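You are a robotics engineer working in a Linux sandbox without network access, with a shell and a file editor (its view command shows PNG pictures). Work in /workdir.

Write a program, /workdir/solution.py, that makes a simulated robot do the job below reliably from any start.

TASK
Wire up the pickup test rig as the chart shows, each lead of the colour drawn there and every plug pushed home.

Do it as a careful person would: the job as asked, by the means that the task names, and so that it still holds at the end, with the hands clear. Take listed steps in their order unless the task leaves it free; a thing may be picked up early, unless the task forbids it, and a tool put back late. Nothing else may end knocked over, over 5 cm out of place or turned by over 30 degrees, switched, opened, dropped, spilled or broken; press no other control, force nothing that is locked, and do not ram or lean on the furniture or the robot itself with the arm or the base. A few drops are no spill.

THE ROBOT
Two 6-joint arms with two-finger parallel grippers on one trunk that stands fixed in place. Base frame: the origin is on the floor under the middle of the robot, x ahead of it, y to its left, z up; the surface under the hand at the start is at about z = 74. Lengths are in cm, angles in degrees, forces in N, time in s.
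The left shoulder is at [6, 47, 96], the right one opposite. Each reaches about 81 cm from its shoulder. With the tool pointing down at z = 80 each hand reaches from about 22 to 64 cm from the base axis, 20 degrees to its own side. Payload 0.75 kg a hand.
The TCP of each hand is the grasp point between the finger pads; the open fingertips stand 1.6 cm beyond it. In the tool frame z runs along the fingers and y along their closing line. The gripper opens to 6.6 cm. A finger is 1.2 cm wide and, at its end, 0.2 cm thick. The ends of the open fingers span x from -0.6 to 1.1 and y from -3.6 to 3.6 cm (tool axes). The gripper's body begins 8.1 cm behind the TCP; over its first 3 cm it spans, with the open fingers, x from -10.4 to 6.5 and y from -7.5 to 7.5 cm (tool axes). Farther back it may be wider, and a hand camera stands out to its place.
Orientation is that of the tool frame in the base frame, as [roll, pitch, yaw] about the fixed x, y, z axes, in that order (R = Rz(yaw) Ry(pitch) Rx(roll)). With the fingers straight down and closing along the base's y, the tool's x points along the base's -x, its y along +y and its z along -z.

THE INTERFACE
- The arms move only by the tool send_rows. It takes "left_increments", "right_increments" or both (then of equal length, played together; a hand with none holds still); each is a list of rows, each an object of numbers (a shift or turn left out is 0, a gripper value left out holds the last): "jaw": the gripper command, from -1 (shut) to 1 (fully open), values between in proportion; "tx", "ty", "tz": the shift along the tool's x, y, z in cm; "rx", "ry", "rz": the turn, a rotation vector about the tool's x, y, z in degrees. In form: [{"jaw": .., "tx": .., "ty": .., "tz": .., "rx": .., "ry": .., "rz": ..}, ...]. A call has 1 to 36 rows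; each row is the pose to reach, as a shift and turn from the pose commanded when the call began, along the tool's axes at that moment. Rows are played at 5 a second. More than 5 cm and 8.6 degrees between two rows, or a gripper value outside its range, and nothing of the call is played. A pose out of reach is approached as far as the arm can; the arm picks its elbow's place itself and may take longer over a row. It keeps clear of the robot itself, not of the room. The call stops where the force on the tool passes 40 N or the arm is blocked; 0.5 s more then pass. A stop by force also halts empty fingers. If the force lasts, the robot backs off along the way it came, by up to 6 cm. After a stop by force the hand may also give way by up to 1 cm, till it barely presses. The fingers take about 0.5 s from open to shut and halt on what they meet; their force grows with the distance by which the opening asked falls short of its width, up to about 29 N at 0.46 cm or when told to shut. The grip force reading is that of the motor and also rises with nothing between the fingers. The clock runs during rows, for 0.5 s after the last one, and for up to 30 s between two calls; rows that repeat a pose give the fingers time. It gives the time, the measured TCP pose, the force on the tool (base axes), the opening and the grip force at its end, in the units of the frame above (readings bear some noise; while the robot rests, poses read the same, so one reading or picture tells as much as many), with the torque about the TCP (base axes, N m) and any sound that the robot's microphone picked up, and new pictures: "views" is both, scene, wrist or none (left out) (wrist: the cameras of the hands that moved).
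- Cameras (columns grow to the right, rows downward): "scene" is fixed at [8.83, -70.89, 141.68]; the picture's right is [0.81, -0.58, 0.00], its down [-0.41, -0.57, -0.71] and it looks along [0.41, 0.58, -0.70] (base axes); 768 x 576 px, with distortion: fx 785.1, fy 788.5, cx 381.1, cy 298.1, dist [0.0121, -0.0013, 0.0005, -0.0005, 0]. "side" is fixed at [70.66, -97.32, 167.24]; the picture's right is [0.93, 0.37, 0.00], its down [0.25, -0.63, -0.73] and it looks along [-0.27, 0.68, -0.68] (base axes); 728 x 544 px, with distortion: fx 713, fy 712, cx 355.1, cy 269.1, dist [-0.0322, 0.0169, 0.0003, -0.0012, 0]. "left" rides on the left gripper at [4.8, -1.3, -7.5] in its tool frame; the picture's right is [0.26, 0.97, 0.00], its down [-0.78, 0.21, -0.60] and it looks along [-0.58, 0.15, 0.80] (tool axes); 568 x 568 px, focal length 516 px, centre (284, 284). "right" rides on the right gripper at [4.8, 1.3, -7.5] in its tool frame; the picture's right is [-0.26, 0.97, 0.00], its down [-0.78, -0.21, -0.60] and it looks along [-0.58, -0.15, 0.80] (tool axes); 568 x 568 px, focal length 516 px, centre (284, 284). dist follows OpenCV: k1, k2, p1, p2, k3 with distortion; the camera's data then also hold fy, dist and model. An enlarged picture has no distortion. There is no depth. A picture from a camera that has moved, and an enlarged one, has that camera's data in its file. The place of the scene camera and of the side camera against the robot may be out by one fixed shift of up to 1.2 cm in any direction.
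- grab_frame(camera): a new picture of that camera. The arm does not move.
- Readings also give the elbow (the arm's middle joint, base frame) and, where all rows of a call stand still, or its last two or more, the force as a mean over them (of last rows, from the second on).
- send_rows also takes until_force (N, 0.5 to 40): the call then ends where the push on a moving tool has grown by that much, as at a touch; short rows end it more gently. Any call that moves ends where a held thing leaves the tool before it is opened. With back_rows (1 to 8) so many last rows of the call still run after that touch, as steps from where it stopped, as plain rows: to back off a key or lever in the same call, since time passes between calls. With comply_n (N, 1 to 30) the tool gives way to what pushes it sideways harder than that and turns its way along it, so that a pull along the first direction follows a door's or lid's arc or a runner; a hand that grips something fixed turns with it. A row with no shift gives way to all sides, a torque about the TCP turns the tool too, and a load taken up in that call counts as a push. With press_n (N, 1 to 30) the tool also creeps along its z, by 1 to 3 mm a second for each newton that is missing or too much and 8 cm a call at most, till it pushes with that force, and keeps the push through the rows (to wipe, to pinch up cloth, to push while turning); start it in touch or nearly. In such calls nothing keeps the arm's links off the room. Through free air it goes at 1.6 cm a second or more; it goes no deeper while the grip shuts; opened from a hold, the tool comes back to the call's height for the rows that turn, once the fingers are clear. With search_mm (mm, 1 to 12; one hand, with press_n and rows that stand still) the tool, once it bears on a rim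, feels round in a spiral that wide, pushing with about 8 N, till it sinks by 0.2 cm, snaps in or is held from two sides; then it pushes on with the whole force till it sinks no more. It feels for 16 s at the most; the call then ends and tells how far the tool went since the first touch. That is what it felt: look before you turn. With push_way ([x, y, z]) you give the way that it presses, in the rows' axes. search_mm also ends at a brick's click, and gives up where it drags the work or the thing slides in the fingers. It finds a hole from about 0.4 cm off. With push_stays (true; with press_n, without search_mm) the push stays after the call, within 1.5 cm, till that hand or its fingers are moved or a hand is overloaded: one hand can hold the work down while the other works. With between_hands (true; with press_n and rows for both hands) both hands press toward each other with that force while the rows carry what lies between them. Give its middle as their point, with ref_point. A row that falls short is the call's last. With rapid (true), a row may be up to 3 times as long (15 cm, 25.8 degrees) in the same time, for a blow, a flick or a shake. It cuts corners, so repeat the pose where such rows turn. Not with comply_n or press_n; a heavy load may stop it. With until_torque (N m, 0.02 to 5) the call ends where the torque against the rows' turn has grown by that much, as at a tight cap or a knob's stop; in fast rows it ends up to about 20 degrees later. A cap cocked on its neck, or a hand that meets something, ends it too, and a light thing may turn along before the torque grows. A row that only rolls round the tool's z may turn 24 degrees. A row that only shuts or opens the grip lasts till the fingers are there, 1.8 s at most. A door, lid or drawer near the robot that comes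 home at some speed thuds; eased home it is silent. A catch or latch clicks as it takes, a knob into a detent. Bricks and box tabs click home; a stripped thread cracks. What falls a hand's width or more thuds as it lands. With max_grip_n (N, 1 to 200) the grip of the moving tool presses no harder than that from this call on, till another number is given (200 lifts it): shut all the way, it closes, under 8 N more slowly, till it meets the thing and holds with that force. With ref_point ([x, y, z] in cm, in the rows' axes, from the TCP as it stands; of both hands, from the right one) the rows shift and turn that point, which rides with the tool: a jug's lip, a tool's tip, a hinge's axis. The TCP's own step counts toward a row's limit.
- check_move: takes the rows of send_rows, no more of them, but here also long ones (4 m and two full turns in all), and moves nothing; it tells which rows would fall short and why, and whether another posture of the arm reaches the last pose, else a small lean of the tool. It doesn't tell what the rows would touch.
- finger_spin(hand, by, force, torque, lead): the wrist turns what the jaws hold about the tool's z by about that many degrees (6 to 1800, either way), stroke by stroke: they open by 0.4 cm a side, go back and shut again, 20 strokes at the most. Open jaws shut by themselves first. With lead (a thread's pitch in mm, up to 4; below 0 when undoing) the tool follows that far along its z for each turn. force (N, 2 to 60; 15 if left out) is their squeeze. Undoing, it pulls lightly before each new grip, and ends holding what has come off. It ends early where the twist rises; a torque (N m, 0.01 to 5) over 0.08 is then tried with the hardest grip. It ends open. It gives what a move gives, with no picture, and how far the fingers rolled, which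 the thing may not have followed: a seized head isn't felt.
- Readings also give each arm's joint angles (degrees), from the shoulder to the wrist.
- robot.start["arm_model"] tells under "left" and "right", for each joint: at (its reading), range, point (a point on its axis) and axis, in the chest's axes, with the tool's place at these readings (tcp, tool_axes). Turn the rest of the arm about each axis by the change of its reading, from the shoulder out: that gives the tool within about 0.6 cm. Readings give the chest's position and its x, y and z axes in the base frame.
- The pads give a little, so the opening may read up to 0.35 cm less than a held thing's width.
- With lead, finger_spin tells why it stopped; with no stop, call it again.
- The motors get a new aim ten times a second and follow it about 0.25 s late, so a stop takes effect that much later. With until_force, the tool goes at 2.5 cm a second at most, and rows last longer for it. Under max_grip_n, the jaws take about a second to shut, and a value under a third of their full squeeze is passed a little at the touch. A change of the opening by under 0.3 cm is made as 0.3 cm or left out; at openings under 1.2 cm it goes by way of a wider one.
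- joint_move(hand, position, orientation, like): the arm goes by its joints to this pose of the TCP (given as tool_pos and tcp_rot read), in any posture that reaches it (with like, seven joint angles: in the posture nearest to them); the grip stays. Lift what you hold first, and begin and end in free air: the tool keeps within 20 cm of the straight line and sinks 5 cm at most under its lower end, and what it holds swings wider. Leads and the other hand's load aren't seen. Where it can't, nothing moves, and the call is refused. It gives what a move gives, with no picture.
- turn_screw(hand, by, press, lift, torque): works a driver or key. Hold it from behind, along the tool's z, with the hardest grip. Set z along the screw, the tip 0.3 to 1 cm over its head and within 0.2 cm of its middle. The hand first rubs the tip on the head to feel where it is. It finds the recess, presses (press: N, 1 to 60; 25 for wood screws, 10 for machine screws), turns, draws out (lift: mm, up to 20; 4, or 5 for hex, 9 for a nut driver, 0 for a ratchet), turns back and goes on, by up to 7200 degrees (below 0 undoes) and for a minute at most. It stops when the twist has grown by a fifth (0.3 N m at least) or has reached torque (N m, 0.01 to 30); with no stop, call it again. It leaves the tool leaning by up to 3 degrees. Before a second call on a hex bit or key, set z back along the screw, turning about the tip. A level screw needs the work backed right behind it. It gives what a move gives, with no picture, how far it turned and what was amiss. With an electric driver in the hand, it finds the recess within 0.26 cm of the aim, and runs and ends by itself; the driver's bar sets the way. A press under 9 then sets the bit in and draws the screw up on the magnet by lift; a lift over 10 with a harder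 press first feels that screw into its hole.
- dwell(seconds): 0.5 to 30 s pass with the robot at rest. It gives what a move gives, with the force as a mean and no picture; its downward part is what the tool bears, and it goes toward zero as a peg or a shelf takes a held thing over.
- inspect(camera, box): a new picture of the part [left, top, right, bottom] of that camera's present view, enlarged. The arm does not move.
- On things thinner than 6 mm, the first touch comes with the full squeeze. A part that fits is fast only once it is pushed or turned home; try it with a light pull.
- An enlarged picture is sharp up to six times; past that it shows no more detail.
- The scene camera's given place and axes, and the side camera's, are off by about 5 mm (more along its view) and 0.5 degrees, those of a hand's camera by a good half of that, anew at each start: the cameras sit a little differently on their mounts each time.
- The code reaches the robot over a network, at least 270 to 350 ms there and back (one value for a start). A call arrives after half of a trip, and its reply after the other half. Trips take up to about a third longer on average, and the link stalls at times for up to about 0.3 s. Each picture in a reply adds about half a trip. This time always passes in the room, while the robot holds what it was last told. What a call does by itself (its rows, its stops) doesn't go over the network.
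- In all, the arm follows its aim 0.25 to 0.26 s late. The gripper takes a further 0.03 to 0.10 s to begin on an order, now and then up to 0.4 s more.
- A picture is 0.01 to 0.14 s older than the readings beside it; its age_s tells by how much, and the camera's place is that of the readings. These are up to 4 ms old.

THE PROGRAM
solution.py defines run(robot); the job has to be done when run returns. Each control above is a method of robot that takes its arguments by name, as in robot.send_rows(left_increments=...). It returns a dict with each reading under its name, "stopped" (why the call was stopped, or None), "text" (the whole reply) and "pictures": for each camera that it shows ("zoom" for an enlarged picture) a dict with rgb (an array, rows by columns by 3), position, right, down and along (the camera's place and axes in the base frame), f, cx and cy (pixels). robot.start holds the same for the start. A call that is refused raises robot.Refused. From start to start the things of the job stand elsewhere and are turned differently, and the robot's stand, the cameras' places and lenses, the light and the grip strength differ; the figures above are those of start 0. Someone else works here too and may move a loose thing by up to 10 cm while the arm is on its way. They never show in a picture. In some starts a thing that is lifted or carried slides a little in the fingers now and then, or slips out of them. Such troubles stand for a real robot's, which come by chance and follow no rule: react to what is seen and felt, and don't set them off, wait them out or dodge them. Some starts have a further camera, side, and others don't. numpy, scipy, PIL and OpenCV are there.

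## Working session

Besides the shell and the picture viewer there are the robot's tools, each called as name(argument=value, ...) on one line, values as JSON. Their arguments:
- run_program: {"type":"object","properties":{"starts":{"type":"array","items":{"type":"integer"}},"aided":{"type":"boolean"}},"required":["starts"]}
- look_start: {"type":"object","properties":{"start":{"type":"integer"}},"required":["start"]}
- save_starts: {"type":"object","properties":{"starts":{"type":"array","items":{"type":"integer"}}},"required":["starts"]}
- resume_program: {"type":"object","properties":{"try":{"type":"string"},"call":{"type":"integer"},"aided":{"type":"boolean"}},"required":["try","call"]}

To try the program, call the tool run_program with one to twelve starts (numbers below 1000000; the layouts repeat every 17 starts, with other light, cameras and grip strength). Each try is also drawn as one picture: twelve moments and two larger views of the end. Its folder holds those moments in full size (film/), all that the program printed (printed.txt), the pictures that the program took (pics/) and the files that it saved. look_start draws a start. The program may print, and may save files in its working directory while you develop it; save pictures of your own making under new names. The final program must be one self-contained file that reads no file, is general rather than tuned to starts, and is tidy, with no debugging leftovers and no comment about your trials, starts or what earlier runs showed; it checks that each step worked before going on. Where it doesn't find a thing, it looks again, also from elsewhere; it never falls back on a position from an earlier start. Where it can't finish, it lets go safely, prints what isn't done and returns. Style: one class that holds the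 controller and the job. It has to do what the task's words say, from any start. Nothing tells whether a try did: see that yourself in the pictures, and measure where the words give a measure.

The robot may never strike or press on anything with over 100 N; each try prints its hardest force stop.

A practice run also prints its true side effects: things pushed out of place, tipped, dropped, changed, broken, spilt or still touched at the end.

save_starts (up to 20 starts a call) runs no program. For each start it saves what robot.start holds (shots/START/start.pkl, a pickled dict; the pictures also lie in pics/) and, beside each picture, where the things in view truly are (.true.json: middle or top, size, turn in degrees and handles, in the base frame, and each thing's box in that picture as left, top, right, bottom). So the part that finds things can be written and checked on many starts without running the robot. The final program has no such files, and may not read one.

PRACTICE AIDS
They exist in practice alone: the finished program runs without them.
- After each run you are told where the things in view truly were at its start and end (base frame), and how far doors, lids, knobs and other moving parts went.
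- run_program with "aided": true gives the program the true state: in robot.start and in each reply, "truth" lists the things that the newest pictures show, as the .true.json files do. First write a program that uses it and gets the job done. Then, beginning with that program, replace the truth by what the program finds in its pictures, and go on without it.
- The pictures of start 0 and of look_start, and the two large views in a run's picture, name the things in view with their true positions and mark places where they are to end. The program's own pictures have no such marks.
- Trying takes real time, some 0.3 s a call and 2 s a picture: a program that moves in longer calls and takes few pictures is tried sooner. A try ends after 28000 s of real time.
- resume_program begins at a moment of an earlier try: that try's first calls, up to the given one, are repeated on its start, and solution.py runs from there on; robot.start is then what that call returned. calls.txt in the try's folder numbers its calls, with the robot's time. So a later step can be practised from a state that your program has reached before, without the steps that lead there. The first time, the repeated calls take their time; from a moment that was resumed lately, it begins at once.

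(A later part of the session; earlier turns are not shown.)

```bash
cd /workdir/src && wc -l *.py && cat a_base.py
```

```text
  245 a_base.py
  352 b_vision.py
    5 build.py
  853 c_class.py
   49 d_dev.py
    6 off.py
   22 t1.py
   23 t2.py
    6 t3.py
    4 x_full.py
 1565 total
"""Wires up the pickup test rig with two arms.

For each lead one hand picks up a plug, and the other pinches the cord near the second plug, so that this hangs
ready. The first hand puts its plug in, takes the hanging one and puts that in too. The hand cameras find the things
and check the steps; a hole is found by sight and touch, and a plug is home when it has snapped in.
Lengths are in cm, angles in degrees, forces in N.
"""
from contextlib import suppress
from functools import partial
from itertools import product
from types import SimpleNamespace

import cv2
import numpy as np
from scipy.ndimage import maximum_filter
from scipy.optimize import least_squares
from scipy.spatial.transform import Rotation

# The chart: colour, the two sockets, and the hand on whose side they lie. Far sockets come first.
CHART = [('yellow', 'middle pickup', 'selector middle', 'left'),
         ('blue', 'selector neck', 'neck pickup', 'left'),
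         ('green', 'selector bridge', 'bridge pickup', 'right'),
         ('black', 'tone out', 'amp in', 'left'),
         ('black', 'tone in', 'volume out', 'right'),
         ('black', 'selector out', 'volume in', 'right'),
         ('red', 'battery', 'amp power', 'left')]
PIN = {'yellow': 1.4, 'blue': 1.4, 'green': 1.4, 'black': 1.4, 'red': 1.0}
BODY = 1.3  # half the length of a plug's body

# The rig, from its middle. A box is its x, y, half length, half width and top.
TABLE, TOP = 74.0, 78.2
SOCKETS = {'neck pickup': (10.6, 11), 'middle pickup': (10.6, 0), 'bridge pickup': (10.6, -11),
           'selector neck': (0, 3.6), 'selector middle': (0, -1.2), 'selector bridge': (0, -6),
           'selector out': (0, -12), 'battery': (0, 12.5), 'amp power': (-10.8, 13.4), 'amp in': (-10.8, 8.6),
           'tone out': (-10.8, 2.4), 'tone in': (-10.8, -2.4), 'volume out': (-10.8, -8.6), 'volume in': (-10.8, -13.4)}
BOXES = [(0, 0, 16.5, 17.5, 75.2), (0, -4.4, 3.5, 10.9, TOP), (0, 12.5, 3.5, 3.1, TOP)] + [
    (x, y, length, width, top) for y in (-11, 0, 11)
    for x, length, width, top in ((-10.5, 3.6, 4.7, TOP), (10.8, 3.7, 4.7, TOP), (13.5, .9, 3.6, TOP + 1))]

# The arms. Joint vectors leave out the third reading, which never moves.
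SIDE = {'left': 1, 'right': -1}
OTHER = {'left': 'right', 'right': 'left'}
SHOULDER = {'left': np.array([6, 47, 96.]), 'right': np.array([6, -47, 96.])}
FACING = {'left': -70, 'right': 70}  # the azimuth in which a hand points when it works with the other one
SENSE = {'left': np.array([-1, 1, 1, -1, 1, -1]), 'right': np.ones(6)}
UPPER_ARM, FOREARM, HAND_LENGTH = np.array([5.955, 0, 30]), 30.0, 19.975
LOWEST, HIGHEST = np.array([-171, -100, 6, -171, -101, -171]), np.array([171, 67.5, 174, 171, 122, 171])
NEUTRAL = np.array([0, 0, 0, 0, 60, 0])
STIFFNESS = np.array([1.8, 5.3, 4.6, 1, 1, .5])  # N m for each degree between command and joint
FRICTION = np.array([.1, .68, .42, .2, .22, .25])  # degrees that a moving joint trails its command
SAG = np.array([0, -.14, -.11, -.8, -.3, 0])  # degrees of command for each N m of weight
DOWNWARD = np.array([1, 1, -1, 0, 0, 0])  # the way that the big joints slide in a stroke
LIKELY_ERRORS = np.array([.5, .25, .25, 3, 3, 3,  # of the joints' readings
                          .25, .25, .25, .3, .3, .3,  # of the camera's mount: turn and shift
                          .3, .3, .7, 1.5, 1.5, 1])  # of the arm's stand against the rig
STEEP = (-25, -15, -5, 5, 15)  # tilts of the tool at which its camera looks down

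# Pushes on a plug: the force, by how much the hand rocks, and a force to the side.
FIRST_PUSHES = ((6, 0, 0), (9, 0, 0), (9, -3, 0), (9, 3, 0), (11, -3, 0))
BODY_PUSHES = ((12, 0, 0), (15, 0, 0), (17, -2.5, 0), (18, 0, 0), (18, 2.5, 0), (18, 0, 2), (18, 0, -2))
SLEEVE_PUSHES = ((5, 0, 0), (10, 0, 0), (15, 0, 0), (18, -2.5, 0), (21, 0, 0), (21, 2.5, 0), (21, 0, 2), (21, 0, -2))

# Places in the tool frame. A plug is held at TILT to the fingers, its pin on the camera's side.
TILT, OPEN = 50, 6.6
GRASP, TABLE_GRASP = np.array([.05, 0, 1]), np.array([.15, 0, 1.25])
PINCH, CORNER = np.array([.2, 0, 0]), np.array([.75, 0, 1.55])
FINGER = ((1.65, -.3, .88, .3), (-1.5, -1, 1.55, 1.3), (-5, -1.6, 2.4, 3.5))  # z, span of x, thickness
HAND = np.array([p for x0, x1, y, z0, z1 in ((-3, 3, 7.6, -11.1, -8.1), (-10.4, 6.5, 2.3, -12, -8.1),
                                             (-1.5, 2, 4.2, -8.1, -4.5), (-3.5, 3.5, 3.5, -20, -12))
                 for p in product(np.linspace(x0, x1, 8), np.linspace(-y, y, 7), (z0, z1))])
UP, ACROSS, LEVEL = np.array([0, 0, 1.]), np.array([0, 1., 0]), np.array([1, 1, 0.])


# ---------------------------------------------------------------- geometry

def length(v):
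    return np.linalg.norm(v, axis=-1)


def unit(v):
    return np.asarray(v, float) / length(v)[..., None]


def turn(degrees):
    """The rotation matrix of a rotation vector."""
    return cv2.Rodrigues(np.radians(np.asarray(degrees, float)))[0]


def pose(R=np.eye(3), p=(0, 0, 0)):
    T = np.eye(4)
    T[:3, :3], T[:3, 3] = R, p
    return T


def inverse(T):
    return pose(T[:3, :3].T, -T[:3, :3].T @ T[:3, 3])


def moved(T, points):
    return np.asarray(points) @ T[:3, :3].T + T[:3, 3]


def twist(A, B):
    """The shift and the turn that lead from pose A to pose B."""
    return np.r_[B[:3, 3] - A[:3, 3], Rotation.from_matrix(B[:3, :3] @ A[:3, :3].T).as_rotvec(degrees=True)]


def heading(azimuth):
    return turn(UP * azimuth)[:, 0]


def azimuth_of(d):
    return np.degrees(np.arctan2(d[1], d[0]))


def tilt_of(axis):
    return np.degrees(np.arctan2(axis[0], axis[2]))


def lean(azimuth, tilt):
    """The tool points toward the azimuth, by tilt from straight down; above 0 the camera is underneath."""
    return turn(UP * azimuth) @ turn(ACROSS * -tilt) @ np.diag([-1., 1, -1])


def grasp_frame(axis, closing, tilt=TILT):
    """The tool's orientation that has a thing's axis at this tilt to the fingers and closes across it."""
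    closing = unit(closing - axis * (closing @ axis))
    return np.c_[np.cross(closing, axis), closing, axis] @ turn(ACROSS * -tilt)


def cord_frame(hand):
    return lean(FACING[hand], 70)


def square_to(axis):
    """Two directions at right angles to each other and to the axis."""
    return np.linalg.svd(axis[None])[2][1:]


def grid(centre, half, step):
    spans = [c + np.arange(-(h // step), h // step + 1) * step for c, h in zip(centre, half)]
    return np.stack(np.meshgrid(*spans), -1).reshape(-1, 3)


def between(points, at, places):
    """Linear interpolation between the rows of points, which stand at these places."""
    return np.array([np.interp(at, places, column) for column in np.transpose(points)]).T


def finger_points(width):
    """Points on the surface of both fingers at this opening."""
    slices = between(FINGER, np.linspace(0, 2, 7), range(3))
    return np.array([(x, side * (width / 2 + y), z) for side in (-1, 1) for z, x0, x1, thick in slices
                     for x in (x0, x1) for y in (-.04, thick)])


# ---------------------------------------------------------------- the arm's model

def links(hand, q):
    """The joints' axes, a point on each, and the tool's pose."""
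    frames = [np.eye(3)]
    for angle, axis in zip(q * SENSE[hand], (UP, ACROSS, ACROSS, UP, ACROSS, UP)):
        frames.append(frames[-1] @ turn(axis * angle))
    axes = np.array([R[:, k] for R, k in zip(frames, (2, 1, 1, 2, 1, 2))]) * SENSE[hand][:, None]
    elbow = SHOULDER[hand] + frames[2] @ UPPER_ARM
    wrist = elbow + frames[3][:, 2] * FOREARM
    return axes, np.repeat([SHOULDER[hand], elbow, wrist], 2, 0), pose(frames[6], wrist + frames[6][:, 2] * HAND_LENGTH)


def forward(hand, q):
    return links(hand, q)[2]


def postures(hand, T):
    """Both postures of the wrist that give this pose, and how far the wrist is from the shoulder."""
    w = T[:3, 3] - HAND_LENGTH * T[:3, 2] - SHOULDER[hand]
    upper, crook = length(UPPER_ARM), np.arctan2(UPPER_ARM[0], UPPER_ARM[2])
    bend = np.arccos(np.clip((w @ w - upper ** 2 - FOREARM ** 2) / (2 * upper * FOREARM), -1, 1))
    rise = np.arctan2(length(w[:2]), w[2]) - np.arctan2(FOREARM * np.sin(bend), upper + FOREARM * np.cos(bend))
    arm = np.degrees([np.arctan2(w[1], w[0]), rise - crook, bend + crook])
    W = (turn(UP * arm[0]) @ turn(ACROSS * (arm[1] + arm[2]))).T @ T[:3, :3]
    wrist = np.degrees([np.arctan2(W[1, 2], W[0, 2]), np.arccos(np.clip(W[2, 2], -1, 1)),
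                        np.arctan2(W[2, 1], -W[2, 0])])
    flipped = (wrist * [1, -1, 1] + [0, 180, 0]) % 360 - 180
    return [np.r_[arm, end] * SENSE[hand] for end in (wrist, flipped)], length(w)


def jacobian(hand, q, point=(0, 0, 0)):
    """The shift of a point of the tool, and the tool's turn, for a degree of each joint."""
    axes, pivots, T = links(hand, q)
    return np.r_[np.radians(np.cross(axes, moved(T, point) - pivots)).T, axes.T]


def sag(hand, q):
    """What the command has to add to a posture for the arm's own weight."""
    axes, pivots, T = links(hand, q)
    shoulder, elbow, wrist = pivots[::2]
    masses = [(.8, shoulder + .7 * (elbow - shoulder), 1), (.35, elbow + .35 * (wrist - elbow), 2),
              (.42, elbow + .83 * (wrist - elbow), 3), (.75, moved(T, [-.7, 0, -.53 * HAND_LENGTH]), 5)]
    torque = sum((np.cross(place - pivots, -UP * 9.81 * kg) * axes).sum(1) * (np.arange(6) <= last)
                 for kg, place, last in masses)
    return SAG * torque / 100


def strain(hand, q, point, force):
    """What the command has to add to a posture for this point of the tool to push with this force."""
    return np.degrees(jacobian(hand, q, point)[:3].T @ force) / 100 / STIFFNESS



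def offset(x):
    return pose(turn(x[:3]), x[3:])


def stand(errors):
    """The small motion that takes an arm's own frame into that of the rig."""
    middle = pose(p=(45, 0, TOP))
    return middle @ offset(errors[12:]) @ inverse(middle)


def true_camera(hand, view, errors):
    return stand(errors) @ forward(hand, view.q + errors[:6]) @ view.mount @ offset(errors[6:12])


def row(hand, start, q):
    """The row that leads from one joint command to another."""
    step = twist(pose(), inverse(forward(hand, start)) @ forward(hand, q))
    return dict(zip(('tx', 'ty', 'tz', 'rx', 'ry', 'rz'), step.tolist()))


def rows_needed(hand, path, pace):
    """The share of a row that each step of a path takes, at this many cm to a row."""
    poses = [forward(hand, q) for q in path]
    steps = np.array([twist(A, B) for A, B in zip(poses, poses[1:])])
    return np.max([length(steps[:, :3]) / pace, length(steps[:, 3:]) / 7.5, abs(np.diff(path, axis=0)).max(1) / 12], 0)


def paced(paths, pace):
    """The hands' paths, which run in step, cut into rows that begin and end gently."""
    paths = {hand: between(path, np.linspace(0, 1, 61), np.linspace(0, 1, len(path))) for hand, path in paths.items()}
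    marks = np.r_[0, np.cumsum(np.max([rows_needed(hand, path, pace) for hand, path in paths.items()], 0) + 1e-6)]
    cuts = np.linspace(0, marks[-1], int(marks[-1]) + 2)[1:]
    if len(cuts) > 2:
        cuts = np.r_[cuts[0] / 2, cuts[:-1], (cuts[-2] + 2 * cuts[-1]) / 3, cuts[-1]]
    return {hand: between(path, cuts, marks) for hand, path in paths.items()}
```

```bash
cd /workdir/src && sed -n 1,420p c_class.py
```

```text
# ---------------------------------------------------------------- the controller and the job

class Wiring:
    """Drives both arms and does the job. A step that did not work raises RuntimeError."""

    def __init__(self, robot):
        self.robot, self.reading = robot, {}
        self.arms = {hand: SimpleNamespace(bias=np.zeros(6), way=np.zeros(6), errors=np.zeros(18), tips=np.zeros(3),
                                           sightings=[], wood=None, plug=None) for hand in SIDE}
        self.read(robot.start)
        for hand, arm in self.arms.items():
            arm.command = arm.q + sag(hand, arm.q)
            arm.mounts = [inverse(forward(hand, arm.q)) @ make_view(robot.start['pictures'][hand]).T]
        self.rig = None
        self.seated = []  # sockets with a plug in them
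        self.proud = {}  # of these, the ones whose plug has not snapped in, with the hand and the hole
        self.cord_hand, self.hang = None, 0  # the hand that pinches the cord, and how far the plug hangs below it
        self.tried = []  # places where a hand has taken hold of the present lead
        self.snapped = self.badly_held = False

    # ------------------------------------------------------------ readings

    def call(self, control, **arguments):
        reply = getattr(self.robot, control)(**arguments)
        self.snapped |= 'snap' in reply['text']
        if 'time' in reply:
            self.read(reply)
        return reply

    def read(self, reply):
        """Keeps the readings. The joint angles are made finer by the tool's pose."""
        self.reading = reply
        weights = np.repeat([100, 30], 3)
        for hand, arm in self.arms.items():
            q = np.delete(reply[hand + '_joint angles'], 2)
            R = Rotation.from_euler('xyz', reply[hand + '_tcp_rot'], degrees=True).as_matrix()
            miss = twist(forward(hand, q), pose(R, reply[hand + '_tool_pos']))
            arm.q = q + np.linalg.lstsq(np.r_[jacobian(hand, q) * weights[:, None], 30 * np.eye(6)],
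                                        np.r_[miss * weights, np.zeros(6)], rcond=None)[0]
            arm.width, arm.squeeze = reply[hand + '_gripper_width'], reply[hand + '_grip_force']

    def tool(self, hand, q=None):
        """The true pose of the tool, now or in another posture."""
        arm = self.arms[hand]
        return stand(arm.errors) @ forward(hand, (arm.q if q is None else q) + arm.errors[:6]) @ pose(p=arm.tips)

    def at(self, hand, point=GRASP):
        return moved(self.tool(hand), point)

    def look(self, hand, reply=None):
        """What a hand's camera sees, with the true poses of the camera and the tool."""
        arm = self.arms[hand]
        view = make_view((reply or self.call('grab_frame', camera=hand))['pictures'][hand])
        view.q, view.mount = arm.q, inverse(forward(hand, arm.q)) @ view.T
        view.width, view.wood = arm.width, arm.wood
        arm.mounts.append(view.mount)
        view.T = true_camera(hand, view, arm.errors)
        view.tool = view.T @ inverse(np.median(arm.mounts, 0) @ offset(arm.errors[6:12])) @ pose(p=arm.tips)
        self.keep(view, hand)  #dev
        return view

    def holds(self, hand):
        return .8 < self.arms[hand].width < 1.5 and self.arms[hand].squeeze > 8

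    def pinches(self, hand, colour):
        return self.arms[hand].width < .8 and cord_in_fingers(self.look(hand), colour) > .55

    def check_plug(self, hand):
        if not self.holds(hand):
            raise RuntimeError(f'the {hand} hand holds no plug')

    def check_cord(self, hand, colour):
        if not self.pinches(hand, colour):
            raise RuntimeError(f'the {hand} hand holds no cord')
        self.cord_hand = hand

    # ------------------------------------------------------------ planning

    def socket(self, name):
        return np.r_[self.rig + SOCKETS[name], TOP]

    def sockets(self):
        return np.array([self.socket(name) for name in SOCKETS])

    def clearance(self, points):
        """How far points stay from the rig, its plugs, the chart and the robot's platform. The table may be touched."""
        (x, y), z = (points[:, :2] - self.rig).T, points[:, 2]
        boxes = BOXES + [(*SOCKETS[name], .7, .7, TOP + 4) for name in self.seated]
        gaps = [np.max([abs(x - bx) - dx, abs(y - by) - dy, z - top], 0) for bx, by, dx, dy, top in boxes]
        chart = np.max([(16 + (z - TABLE) / 2 - x) * .9, abs(y) - 21, z - 102], 0)
        return np.min(gaps + [chart, np.maximum(points[:, 0] - 17.4, z - 83.7), z - TABLE + 1])

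    def solve(self, hand, R, p, point=GRASP, near=None, reach=59.8):
        """The posture that brings a point of the tool to p, or None."""
        arm = self.arms[hand]
        qs, stretch = postures(hand, inverse(stand(arm.errors)) @ pose(R, p - R @ (point + arm.tips)))
        qs = [q for q in qs - arm.errors[:6] if (q > LOWEST).all() and (q < HIGHEST).all() and 15 < stretch < reach]
        near = arm.q if near is None else near
        return min(qs, key=lambda q: abs(q - near) @ [0, 0, 0, 1, 1, .5], default=None)

    def place(self, hand, q, p, point):
        """Posture q with its three big joints turned so that a point of the tool is at p."""
        q = q.copy()
        for _ in range(8):
            miss = p - moved(self.tool(hand, q), point)
            if length(miss) < .002:
                break
            J = jacobian(hand, q, point)[:3, :3]
            q[:3] += np.linalg.solve(J.T @ J + 1e-4 * np.eye(3), J.T @ miss).clip(-12, 12)
            q[2] = max(q[2], 24)
        return q

    def within_reach(self, hand, R, p, point=GRASP):
        """p, drawn toward the shoulder till the hand reaches it."""
        while self.solve(hand, R, p, point, reach=59) is None and length((p - SHOULDER[hand]) * LEVEL) > 50:
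            p = p - unit((p - SHOULDER[hand]) * LEVEL) / 2
        return p

    def route(self, hand, goal, point=GRASP, via=(), turned_at=1):
        """Postures up to the goal: a point of the tool goes straight from via to via while the wrist turns evenly."""
        start = q = self.arms[hand].q
        corners = np.array([self.at(hand, point), *via, moved(self.tool(hand, goal), point)])
        marks = np.r_[0, np.cumsum(length(np.diff(corners, axis=0)) + 1e-6)]
        count = int(max(marks[-1] / 1.5, abs(goal - start)[3:].max() / 4 / turned_at, 1))
        path = []
        for part in np.arange(1, count) / count:
            wrist = (start + (goal - start) * min(part / turned_at, 1))[3:]
            q = self.place(hand, np.r_[q[:3], wrist], between(corners, part * marks[-1], marks), point)
            path.append(q)
        return path + [goal]

    def path(self, hand, R, p, point=GRASP, via=(), near=None, turned_at=1):
        goal = self.solve(hand, R, p, point, near)
        if goal is None:
            raise RuntimeError(f'the {hand} hand does not reach that far')
        return self.route(hand, goal, point, via, turned_at)

    # ------------------------------------------------------------ moving

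    def play(self, commands, width=None, hold=1, **options):
        """Sends each hand's joint commands as rows."""
        commands = {hand: [*path] + [path[-1]] * hold for hand, path in commands.items()}
        jaw = {} if width is None else {'jaw': 2 * width / OPEN - 1}
        for start in range(0, len(next(iter(commands.values()))), 36):
            parts = {hand: path[start:start + 36] for hand, path in commands.items()}
            reply = self.call('send_rows', **options, **{
                hand + '_increments': [{**row(hand, self.arms[hand].command, q), **jaw} for q in part]
                for hand, part in parts.items()})
            cut = reply['stopped'] or 'out of reach' in reply['text']
            for hand, part in parts.items():
                self.arms[hand].command = self.arms[hand].q if cut else part[-1]
            if reply['stopped']:
                raise RuntimeError(reply['stopped'])
            if cut:
                break
        return reply

    def steer(self, hand, commands):
        """Plays commands one to a row, with more rows where a step is too long."""
        rows = []
        for a, b in zip([self.arms[hand].command, *commands], commands):
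            rows += list(np.linspace(a, b, int(rows_needed(hand, [a, b], 3.5)[0]) + 2)[1:])
        self.play({hand: rows})

    def travel(self, paths, width=None, pace=3.5, hold=1, **options):
        """Takes the hands along their postures. Commands lead by the sag and the friction; the rest is learned."""
        commands, moving = {}, {}
        for hand, path in paths.items():
            arm = self.arms[hand]
            last, led = arm.q, []
            for q in path:
                moves = abs(q - last) > [.02, .03, .03, .25, .15, .25]
                arm.way, last = np.where(moves, np.sign(q - last), arm.way), np.where(moves, q, last)
                led.append(q + sag(hand, q) + arm.way * FRICTION + arm.bias)
            moving[hand] = last != arm.q
            commands[hand] = np.where(moving[hand], [arm.command, *led], arm.command)
        reply = self.play(paced(commands, pace), width, hold, **options)
        for hand, path in paths.items():
            arm = self.arms[hand]
            if abs(arm.q - path[-1]).max() < 6 and 'out of reach' not in reply['text']:
                rest = arm.command - arm.q - sag(hand, arm.q) - arm.way * FRICTION
                arm.bias = np.where(moving[hand], rest.clip(-1, 1), arm.bias)
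        return reply

    def goto(self, hand, R, p, point=GRASP, via=(), near=None, turned_at=1, **options):
        return self.travel({hand: self.path(hand, R, p, point, via, near, turned_at)}, **options)

    def swing_to(self, hand, goal, **options):
        """Goes by the joints, high above the table."""
        q = self.arms[hand].q
        return self.travel({hand: np.linspace(q, goal, int(abs(goal - q).max() / 4) + 2)[1:]}, **options)

    def shift(self, hand, step, **options):
        goal = self.place(hand, self.arms[hand].q, self.at(hand) + step, GRASP)
        self.travel({hand: self.route(hand, goal)}, **options)

    def settle(self, hand, p, point, tolerance, tries=2):
        for _ in range(tries):
            if length(p - self.at(hand, point)) > tolerance:
                self.travel({hand: [self.place(hand, self.arms[hand].q, p, point)]})

    def grip(self, hand, width):
        self.play({hand: [self.arms[hand].command]}, width, 2)
        return self.arms[hand].width

    def bear(self, hand, q, point=GRASP, force=0 * UP):
        """Takes posture q and pushes there with this force."""
        arm = self.arms[hand]
        arm.way = np.sign(q - arm.q) * (abs(q - arm.q) > .1)
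        command = q + sag(hand, q) + arm.bias + arm.way * FRICTION + strain(hand, q, point, force)
        self.steer(hand, np.linspace(arm.command, command, 4)[1:])

    def ease(self, hand):
        self.bear(hand, self.arms[hand].q)

    def park(self, hand):
        self.swing_to(hand, self.solve(hand, lean(0, 0), np.array([36, 62 * SIDE[hand], 104]), near=NEUTRAL), pace=4.5)

    def let_go(self, hand):
        """Opens, and draws the fingers back the way they point."""
        self.grip(hand, 3)
        if self.cord_hand == hand:
            self.cord_hand = None
        back = -self.tool(hand)[:3, 2]
        self.shift(hand, back * 6)
        self.shift(hand, back * LEVEL * 8 + UP * np.clip(106 - self.at(hand)[2], 0, 20))

    def withdraw(self, hand):
        if abs(self.at(hand)[1]) < 55 or self.at(hand)[2] < 100:
            self.let_go(hand)
            self.park(hand)

    # ------------------------------------------------------------ getting to know the rig and the arms

    def find_rig(self):
        """Finds the rig roughly, in a fixed camera."""
        most = 3
        for camera in [name for name in ('scene', 'side') * 2 if name in self.robot.start['pictures']]:
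            view = make_view(self.call('grab_frame', camera=camera)['pictures'][camera])
            rough = rough_rig(view)
            spots, sockets = empty_sockets(view, rough), np.array([(*rough + p, TOP) for p in SOCKETS.values()])
            known, seen = match_sockets(view, sockets, spots, 3)
            if len(known) > most:
                most, self.rig = len(known), rough + (hit(view, spots[seen, :2], TOP) - sockets[known]).mean(0)[:2]
            say('rig', camera, self.rig, len(known))  #dev
            if most > 7:
                break
        if self.rig is None:
            raise RuntimeError('the rig is not to be seen')

    def view_of(self, hand, aim, distance, swivel, tilts):
        """Looks at the aim, with the first of these tilts that the arm reaches."""
        mount = self.arms[hand].mounts[0]
        for tilt in tilts:
            R = lean(azimuth_of(aim - SHOULDER[hand]) + swivel * SIDE[hand], tilt)
            q = self.solve(hand, R, aim, moved(mount, UP * distance), NEUTRAL, 58.5)
            if q is not None:
                return self.look(hand, self.swing_to(hand, q, width=OPEN, hold=2, views='wrist'))
        return None

    def fit_errors(self, hand):
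        """Fits the errors of the joints, of the camera's mount and of the arm's stand to the sockets seen so far."""
        arm, sockets = self.arms[hand], self.sockets()

        def misses(errors):
            pixels = np.concatenate([project(view, sockets[known], true_camera(hand, view, errors)) - spots
                                     for view, known, spots in arm.sightings]).ravel()
            return np.r_[np.sign(pixels) * np.sqrt(8 * np.log1p(pixels ** 2 / 2)), errors / LIKELY_ERRORS]

        arm.errors = least_squares(misses, arm.errors, method='lm').x

    def calibrate(self, hand):
        """Looks at the empty sockets from many sides, and at the hand's own fingertips."""
        arm, middle, views = self.arms[hand], np.r_[self.rig, TOP], []
        nearer = unit((SHOULDER[hand] - middle) * LEVEL)
        for swivel, tilt in ((0, 0), (-50, -12), (-100, -28), (0, 18), (50, -12), (100, -28), (25, 8), (-25, 8)):
            view = next(filter(None, (self.view_of(hand, middle + nearer * back, 27, swivel, [tilt])
                                      for back in range(2, 15, 3))), None)
            if view:
                views.append(view)
                spots = empty_sockets(view, self.rig)
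                known, seen = match_sockets(view, self.sockets(), spots, 9 if len(arm.sightings) < 3 else 4)
                say('  learn', hand, view.n, len(known))  #dev
                if len(known) > 3:
                    arm.sightings.append((view, known, spots[seen, :2]))
                    self.fit_errors(hand)
            if len(arm.sightings) == 6:
                break
        if len(arm.sightings) < 4:
            raise RuntimeError(f'the {hand} camera does not find the sockets')
        beside = np.r_[self.rig + (0, 27 * SIDE[hand]), TABLE]
        views = [self.view_of(hand, beside + (dx, 0, 0), 34, 0, STEEP) for dx in (-6, 6)] + views
        arm.wood, arm.tips = wood_colour(views[:2]), fingertip_shift(views)
        say('tips', hand, arm.tips, 'errors', arm.errors)  #dev

    def prepare(self):
        for hand, arm in self.arms.items():
            self.park(hand)
            T = forward(hand, arm.command)
            self.call('joint_move', hand=hand, position=T[:3, 3].tolist(), like=np.insert(arm.command, 2, 0).tolist(),
                      orientation=Rotation.from_matrix(T[:3, :3]).as_euler('xyz', degrees=True).tolist())
        self.find_rig()
        for hand, arm in self.arms.items():
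            self.calibrate(hand)
            if hand == 'left':
                self.rig = self.rig - arm.errors[15:17]
                arm.errors[15:17] = 0
                self.fit_errors(hand)
            self.park(hand)
        say('rig', self.rig)  #dev

    # ------------------------------------------------------------ picking a lead up

    def search_table(self, hand, colour, out):
        """The plugs that lie on the table on this hand's side."""
        self.withdraw(OTHER[hand]) if self.at(OTHER[hand])[1] * SIDE[hand] > self.rig[1] * SIDE[hand] else None
        aims = [np.r_[self.rig + (dx, out * SIDE[hand]), TABLE] for dx in (-13, 0, 13)]
        views = list(filter(None, (self.view_of(hand, aim, 34, 0, STEEP) for aim in aims)))
        points = grid(np.r_[self.rig + (2, 33 * SIDE[hand]), TABLE + .6], (29, 15, 0), .3)
        return views, find_plugs(views, colour, points[points[:, 0] > 20.5], FLAT_AXES, .5, FLAT) if views else []

    def views_round(self, middle):
        """Both hands in turn look down on a part of the rig."""
        views = []
        for hand in SIDE:
            self.withdraw(OTHER[hand])
            aims = [middle + (dx, dy * SIDE[hand], 0) for dx, dy in ((-9, 10), (9, 10), (7, -3), (-7, -3))]
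            views += filter(None, (self.view_of(hand, aim, 34, 0, STEEP) for aim in aims))
        self.withdraw(hand)
        return views

    def search_rig(self, colour, middle):
        """The loose plugs on the rig or beside it, however they lie."""
        views, points = self.views_round(middle), grid(np.r_[middle[:2], TABLE + 5], (22, 22, 4.4), .4)
        for name in self.seated:
            points = points[length((points - self.socket(name)) * [1, 1, .3]) > 1.2]
        return views, find_plugs(views, colour, points, ALL_AXES, .42)

    def best_hold(self, hand, p, axis, point, tilts, skews=(0,)):
        """The best way for a hand to come down on a thing along this axis: its cost and the tool's orientation.
        The hand may come askew to a plug, since the shutting fingers turn it."""
        ways = []
        for skew, roll, tilt in product(skews, range(0, 360, 5), tilts):
            along = turn(UP * skew) @ axis
            closing = turn(along * roll) @ unit(np.cross(along, UP) + 1e-6)
            if abs(closing[2]) < .35:
                cost = abs(skew) / 10 + abs(closing[2]) * 16 + abs(tilt - tilts[0]) / 10
                ways.append((cost, grasp_frame(along, closing, tilt)))
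        for cost, R in sorted(ways, key=lambda way: way[0]):
            T = pose(R, p - R @ point)
            if (self.clearance(moved(T, HAND)) > .8 and self.clearance(moved(T, finger_points(2.2)) + UP * .65) > 0
                    and all(self.solve(hand, R, p + UP * z, point, reach=59.3) is not None for z in (0, 6))):
                return cost, R
        return np.inf, None

    def plug_hold(self, hand, plug):
        return self.best_hold(hand, plug.middle, plug.axis, TABLE_GRASP, [TILT], range(-35, 36, 5))

    def opening_for(self, view, plug, closing):
        """How wide to open, and how far to go aside, so that the fingers take this plug but no neighbour."""
        faces, points = {-1: 1.7, 1: 1.7}, grid(plug.middle, (4, 4, 0), .25)
        for other in [other for colour in PIN for other in find_plugs([view], colour, points, FLAT_AXES, .45, FLAT)]:
            gap = (other.middle - plug.middle) @ closing
            if abs(gap) > .8 and abs((other.middle - plug.middle) @ plug.axis) < 2.5:
                faces[np.sign(gap)] = min(faces[np.sign(gap)], max(.6, abs(gap) / 2 - .1))
        return faces[1] + faces[-1], closing * (faces[1] - faces[-1]) / 2

    def close_on(self, hand, aim, point):
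        """Comes down till the fingertips bear lightly on what the thing lies on, and shuts them."""
        self.settle(hand, aim + UP, point, .1)
        self.settle(hand, aim, point, .15, 1)
        self.bear(hand, self.place(hand, self.arms[hand].q, aim - UP * .3, point), point, -3 * UP)
        self.grip(hand, 0)
        self.ease(hand)

    def note_plug(self, hand, middle):
        """Keeps where the plug is in the fingers, till it has been looked at there."""
        self.check_plug(hand)
        middle = moved(inverse(self.tool(hand)), middle) * [1, 0, 1]
        self.arms[hand].plug, self.badly_held = SimpleNamespace(middle=middle, axis=turn(ACROSS * TILT) @ UP), False

    def pick_plug(self, hand, colour, plug):
        width, aside = 3.4, 0
        for lift in (6, 2.5):
            R = self.plug_hold(hand, plug)[1]
            if R is None:
                raise RuntimeError('the plug lies out of reach')
            way = dict(via=[plug.middle + UP * 16], near=NEUTRAL, turned_at=.7) if lift == 6 else {}
            view = self.look(hand, self.goto(hand, R, plug.middle + aside + UP * lift, TABLE_GRASP, **way,
                                             width=width, hold=2, views='wrist'))
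            axes = [turn(UP * angle) @ plug.axis for angle in range(-45, 46, 15)]
            found = find_plugs([view], colour, grid(plug.middle, (1.7, 1.7, 0), .2), axes, .4, FLAT)
            say('  pick view', view.n, [(p.middle - plug.middle, round(p.score, 2)) for p in found])  #dev
            if not found:
                raise RuntimeError('the plug is no longer there')
            plug = max(found, key=lambda other: other.score - .2 * length(other.middle - plug.middle))
            if lift == 6:
                width, aside = self.opening_for(view, plug, unit(R[:, 1] * LEVEL))
        self.close_on(hand, plug.middle + aside - plug.axis * .1, TABLE_GRASP)
        say('  closed', self.arms[hand].width, 'opening', width, 'at', self.at(hand, TABLE_GRASP) - plug.middle)  #dev
        self.note_plug(hand, plug.middle)
        self.shift(hand, UP * (TOP + 9 - plug.middle[2]), pace=2.5)
        self.check_plug(hand)

    def pick_cord(self, hand, colour, R, p, point, hang):
        self.goto(hand, R, p + UP * 3, point, [p + UP * 16], NEUTRAL, .7, width=2)
        self.close_on(hand, p, point)
        self.shift(hand, UP * (TOP + 6 + hang - p[2]), pace=2)
        self.hang = hang
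        self.goto(hand, cord_frame(hand), self.within_reach(hand, cord_frame(hand), self.at(hand, PINCH), PINCH), PINCH)
        self.check_cord(hand, colour)

    def options(self, lead, hands, views, plugs):
        """The ways to pick the lead up, each as its cost, the place that it takes hold of, and the step itself."""
        for plug in plugs:
            crowd = sum(2 * max(0, 2.6 - length(plug.middle - other.middle)) for other in plugs if other is not plug)
            cord, clear = trace_cord(views, lead.colour, plug, 19)
            for hand in hands:
                if hand == lead.worker or len(self.free(lead)) == 2:
```

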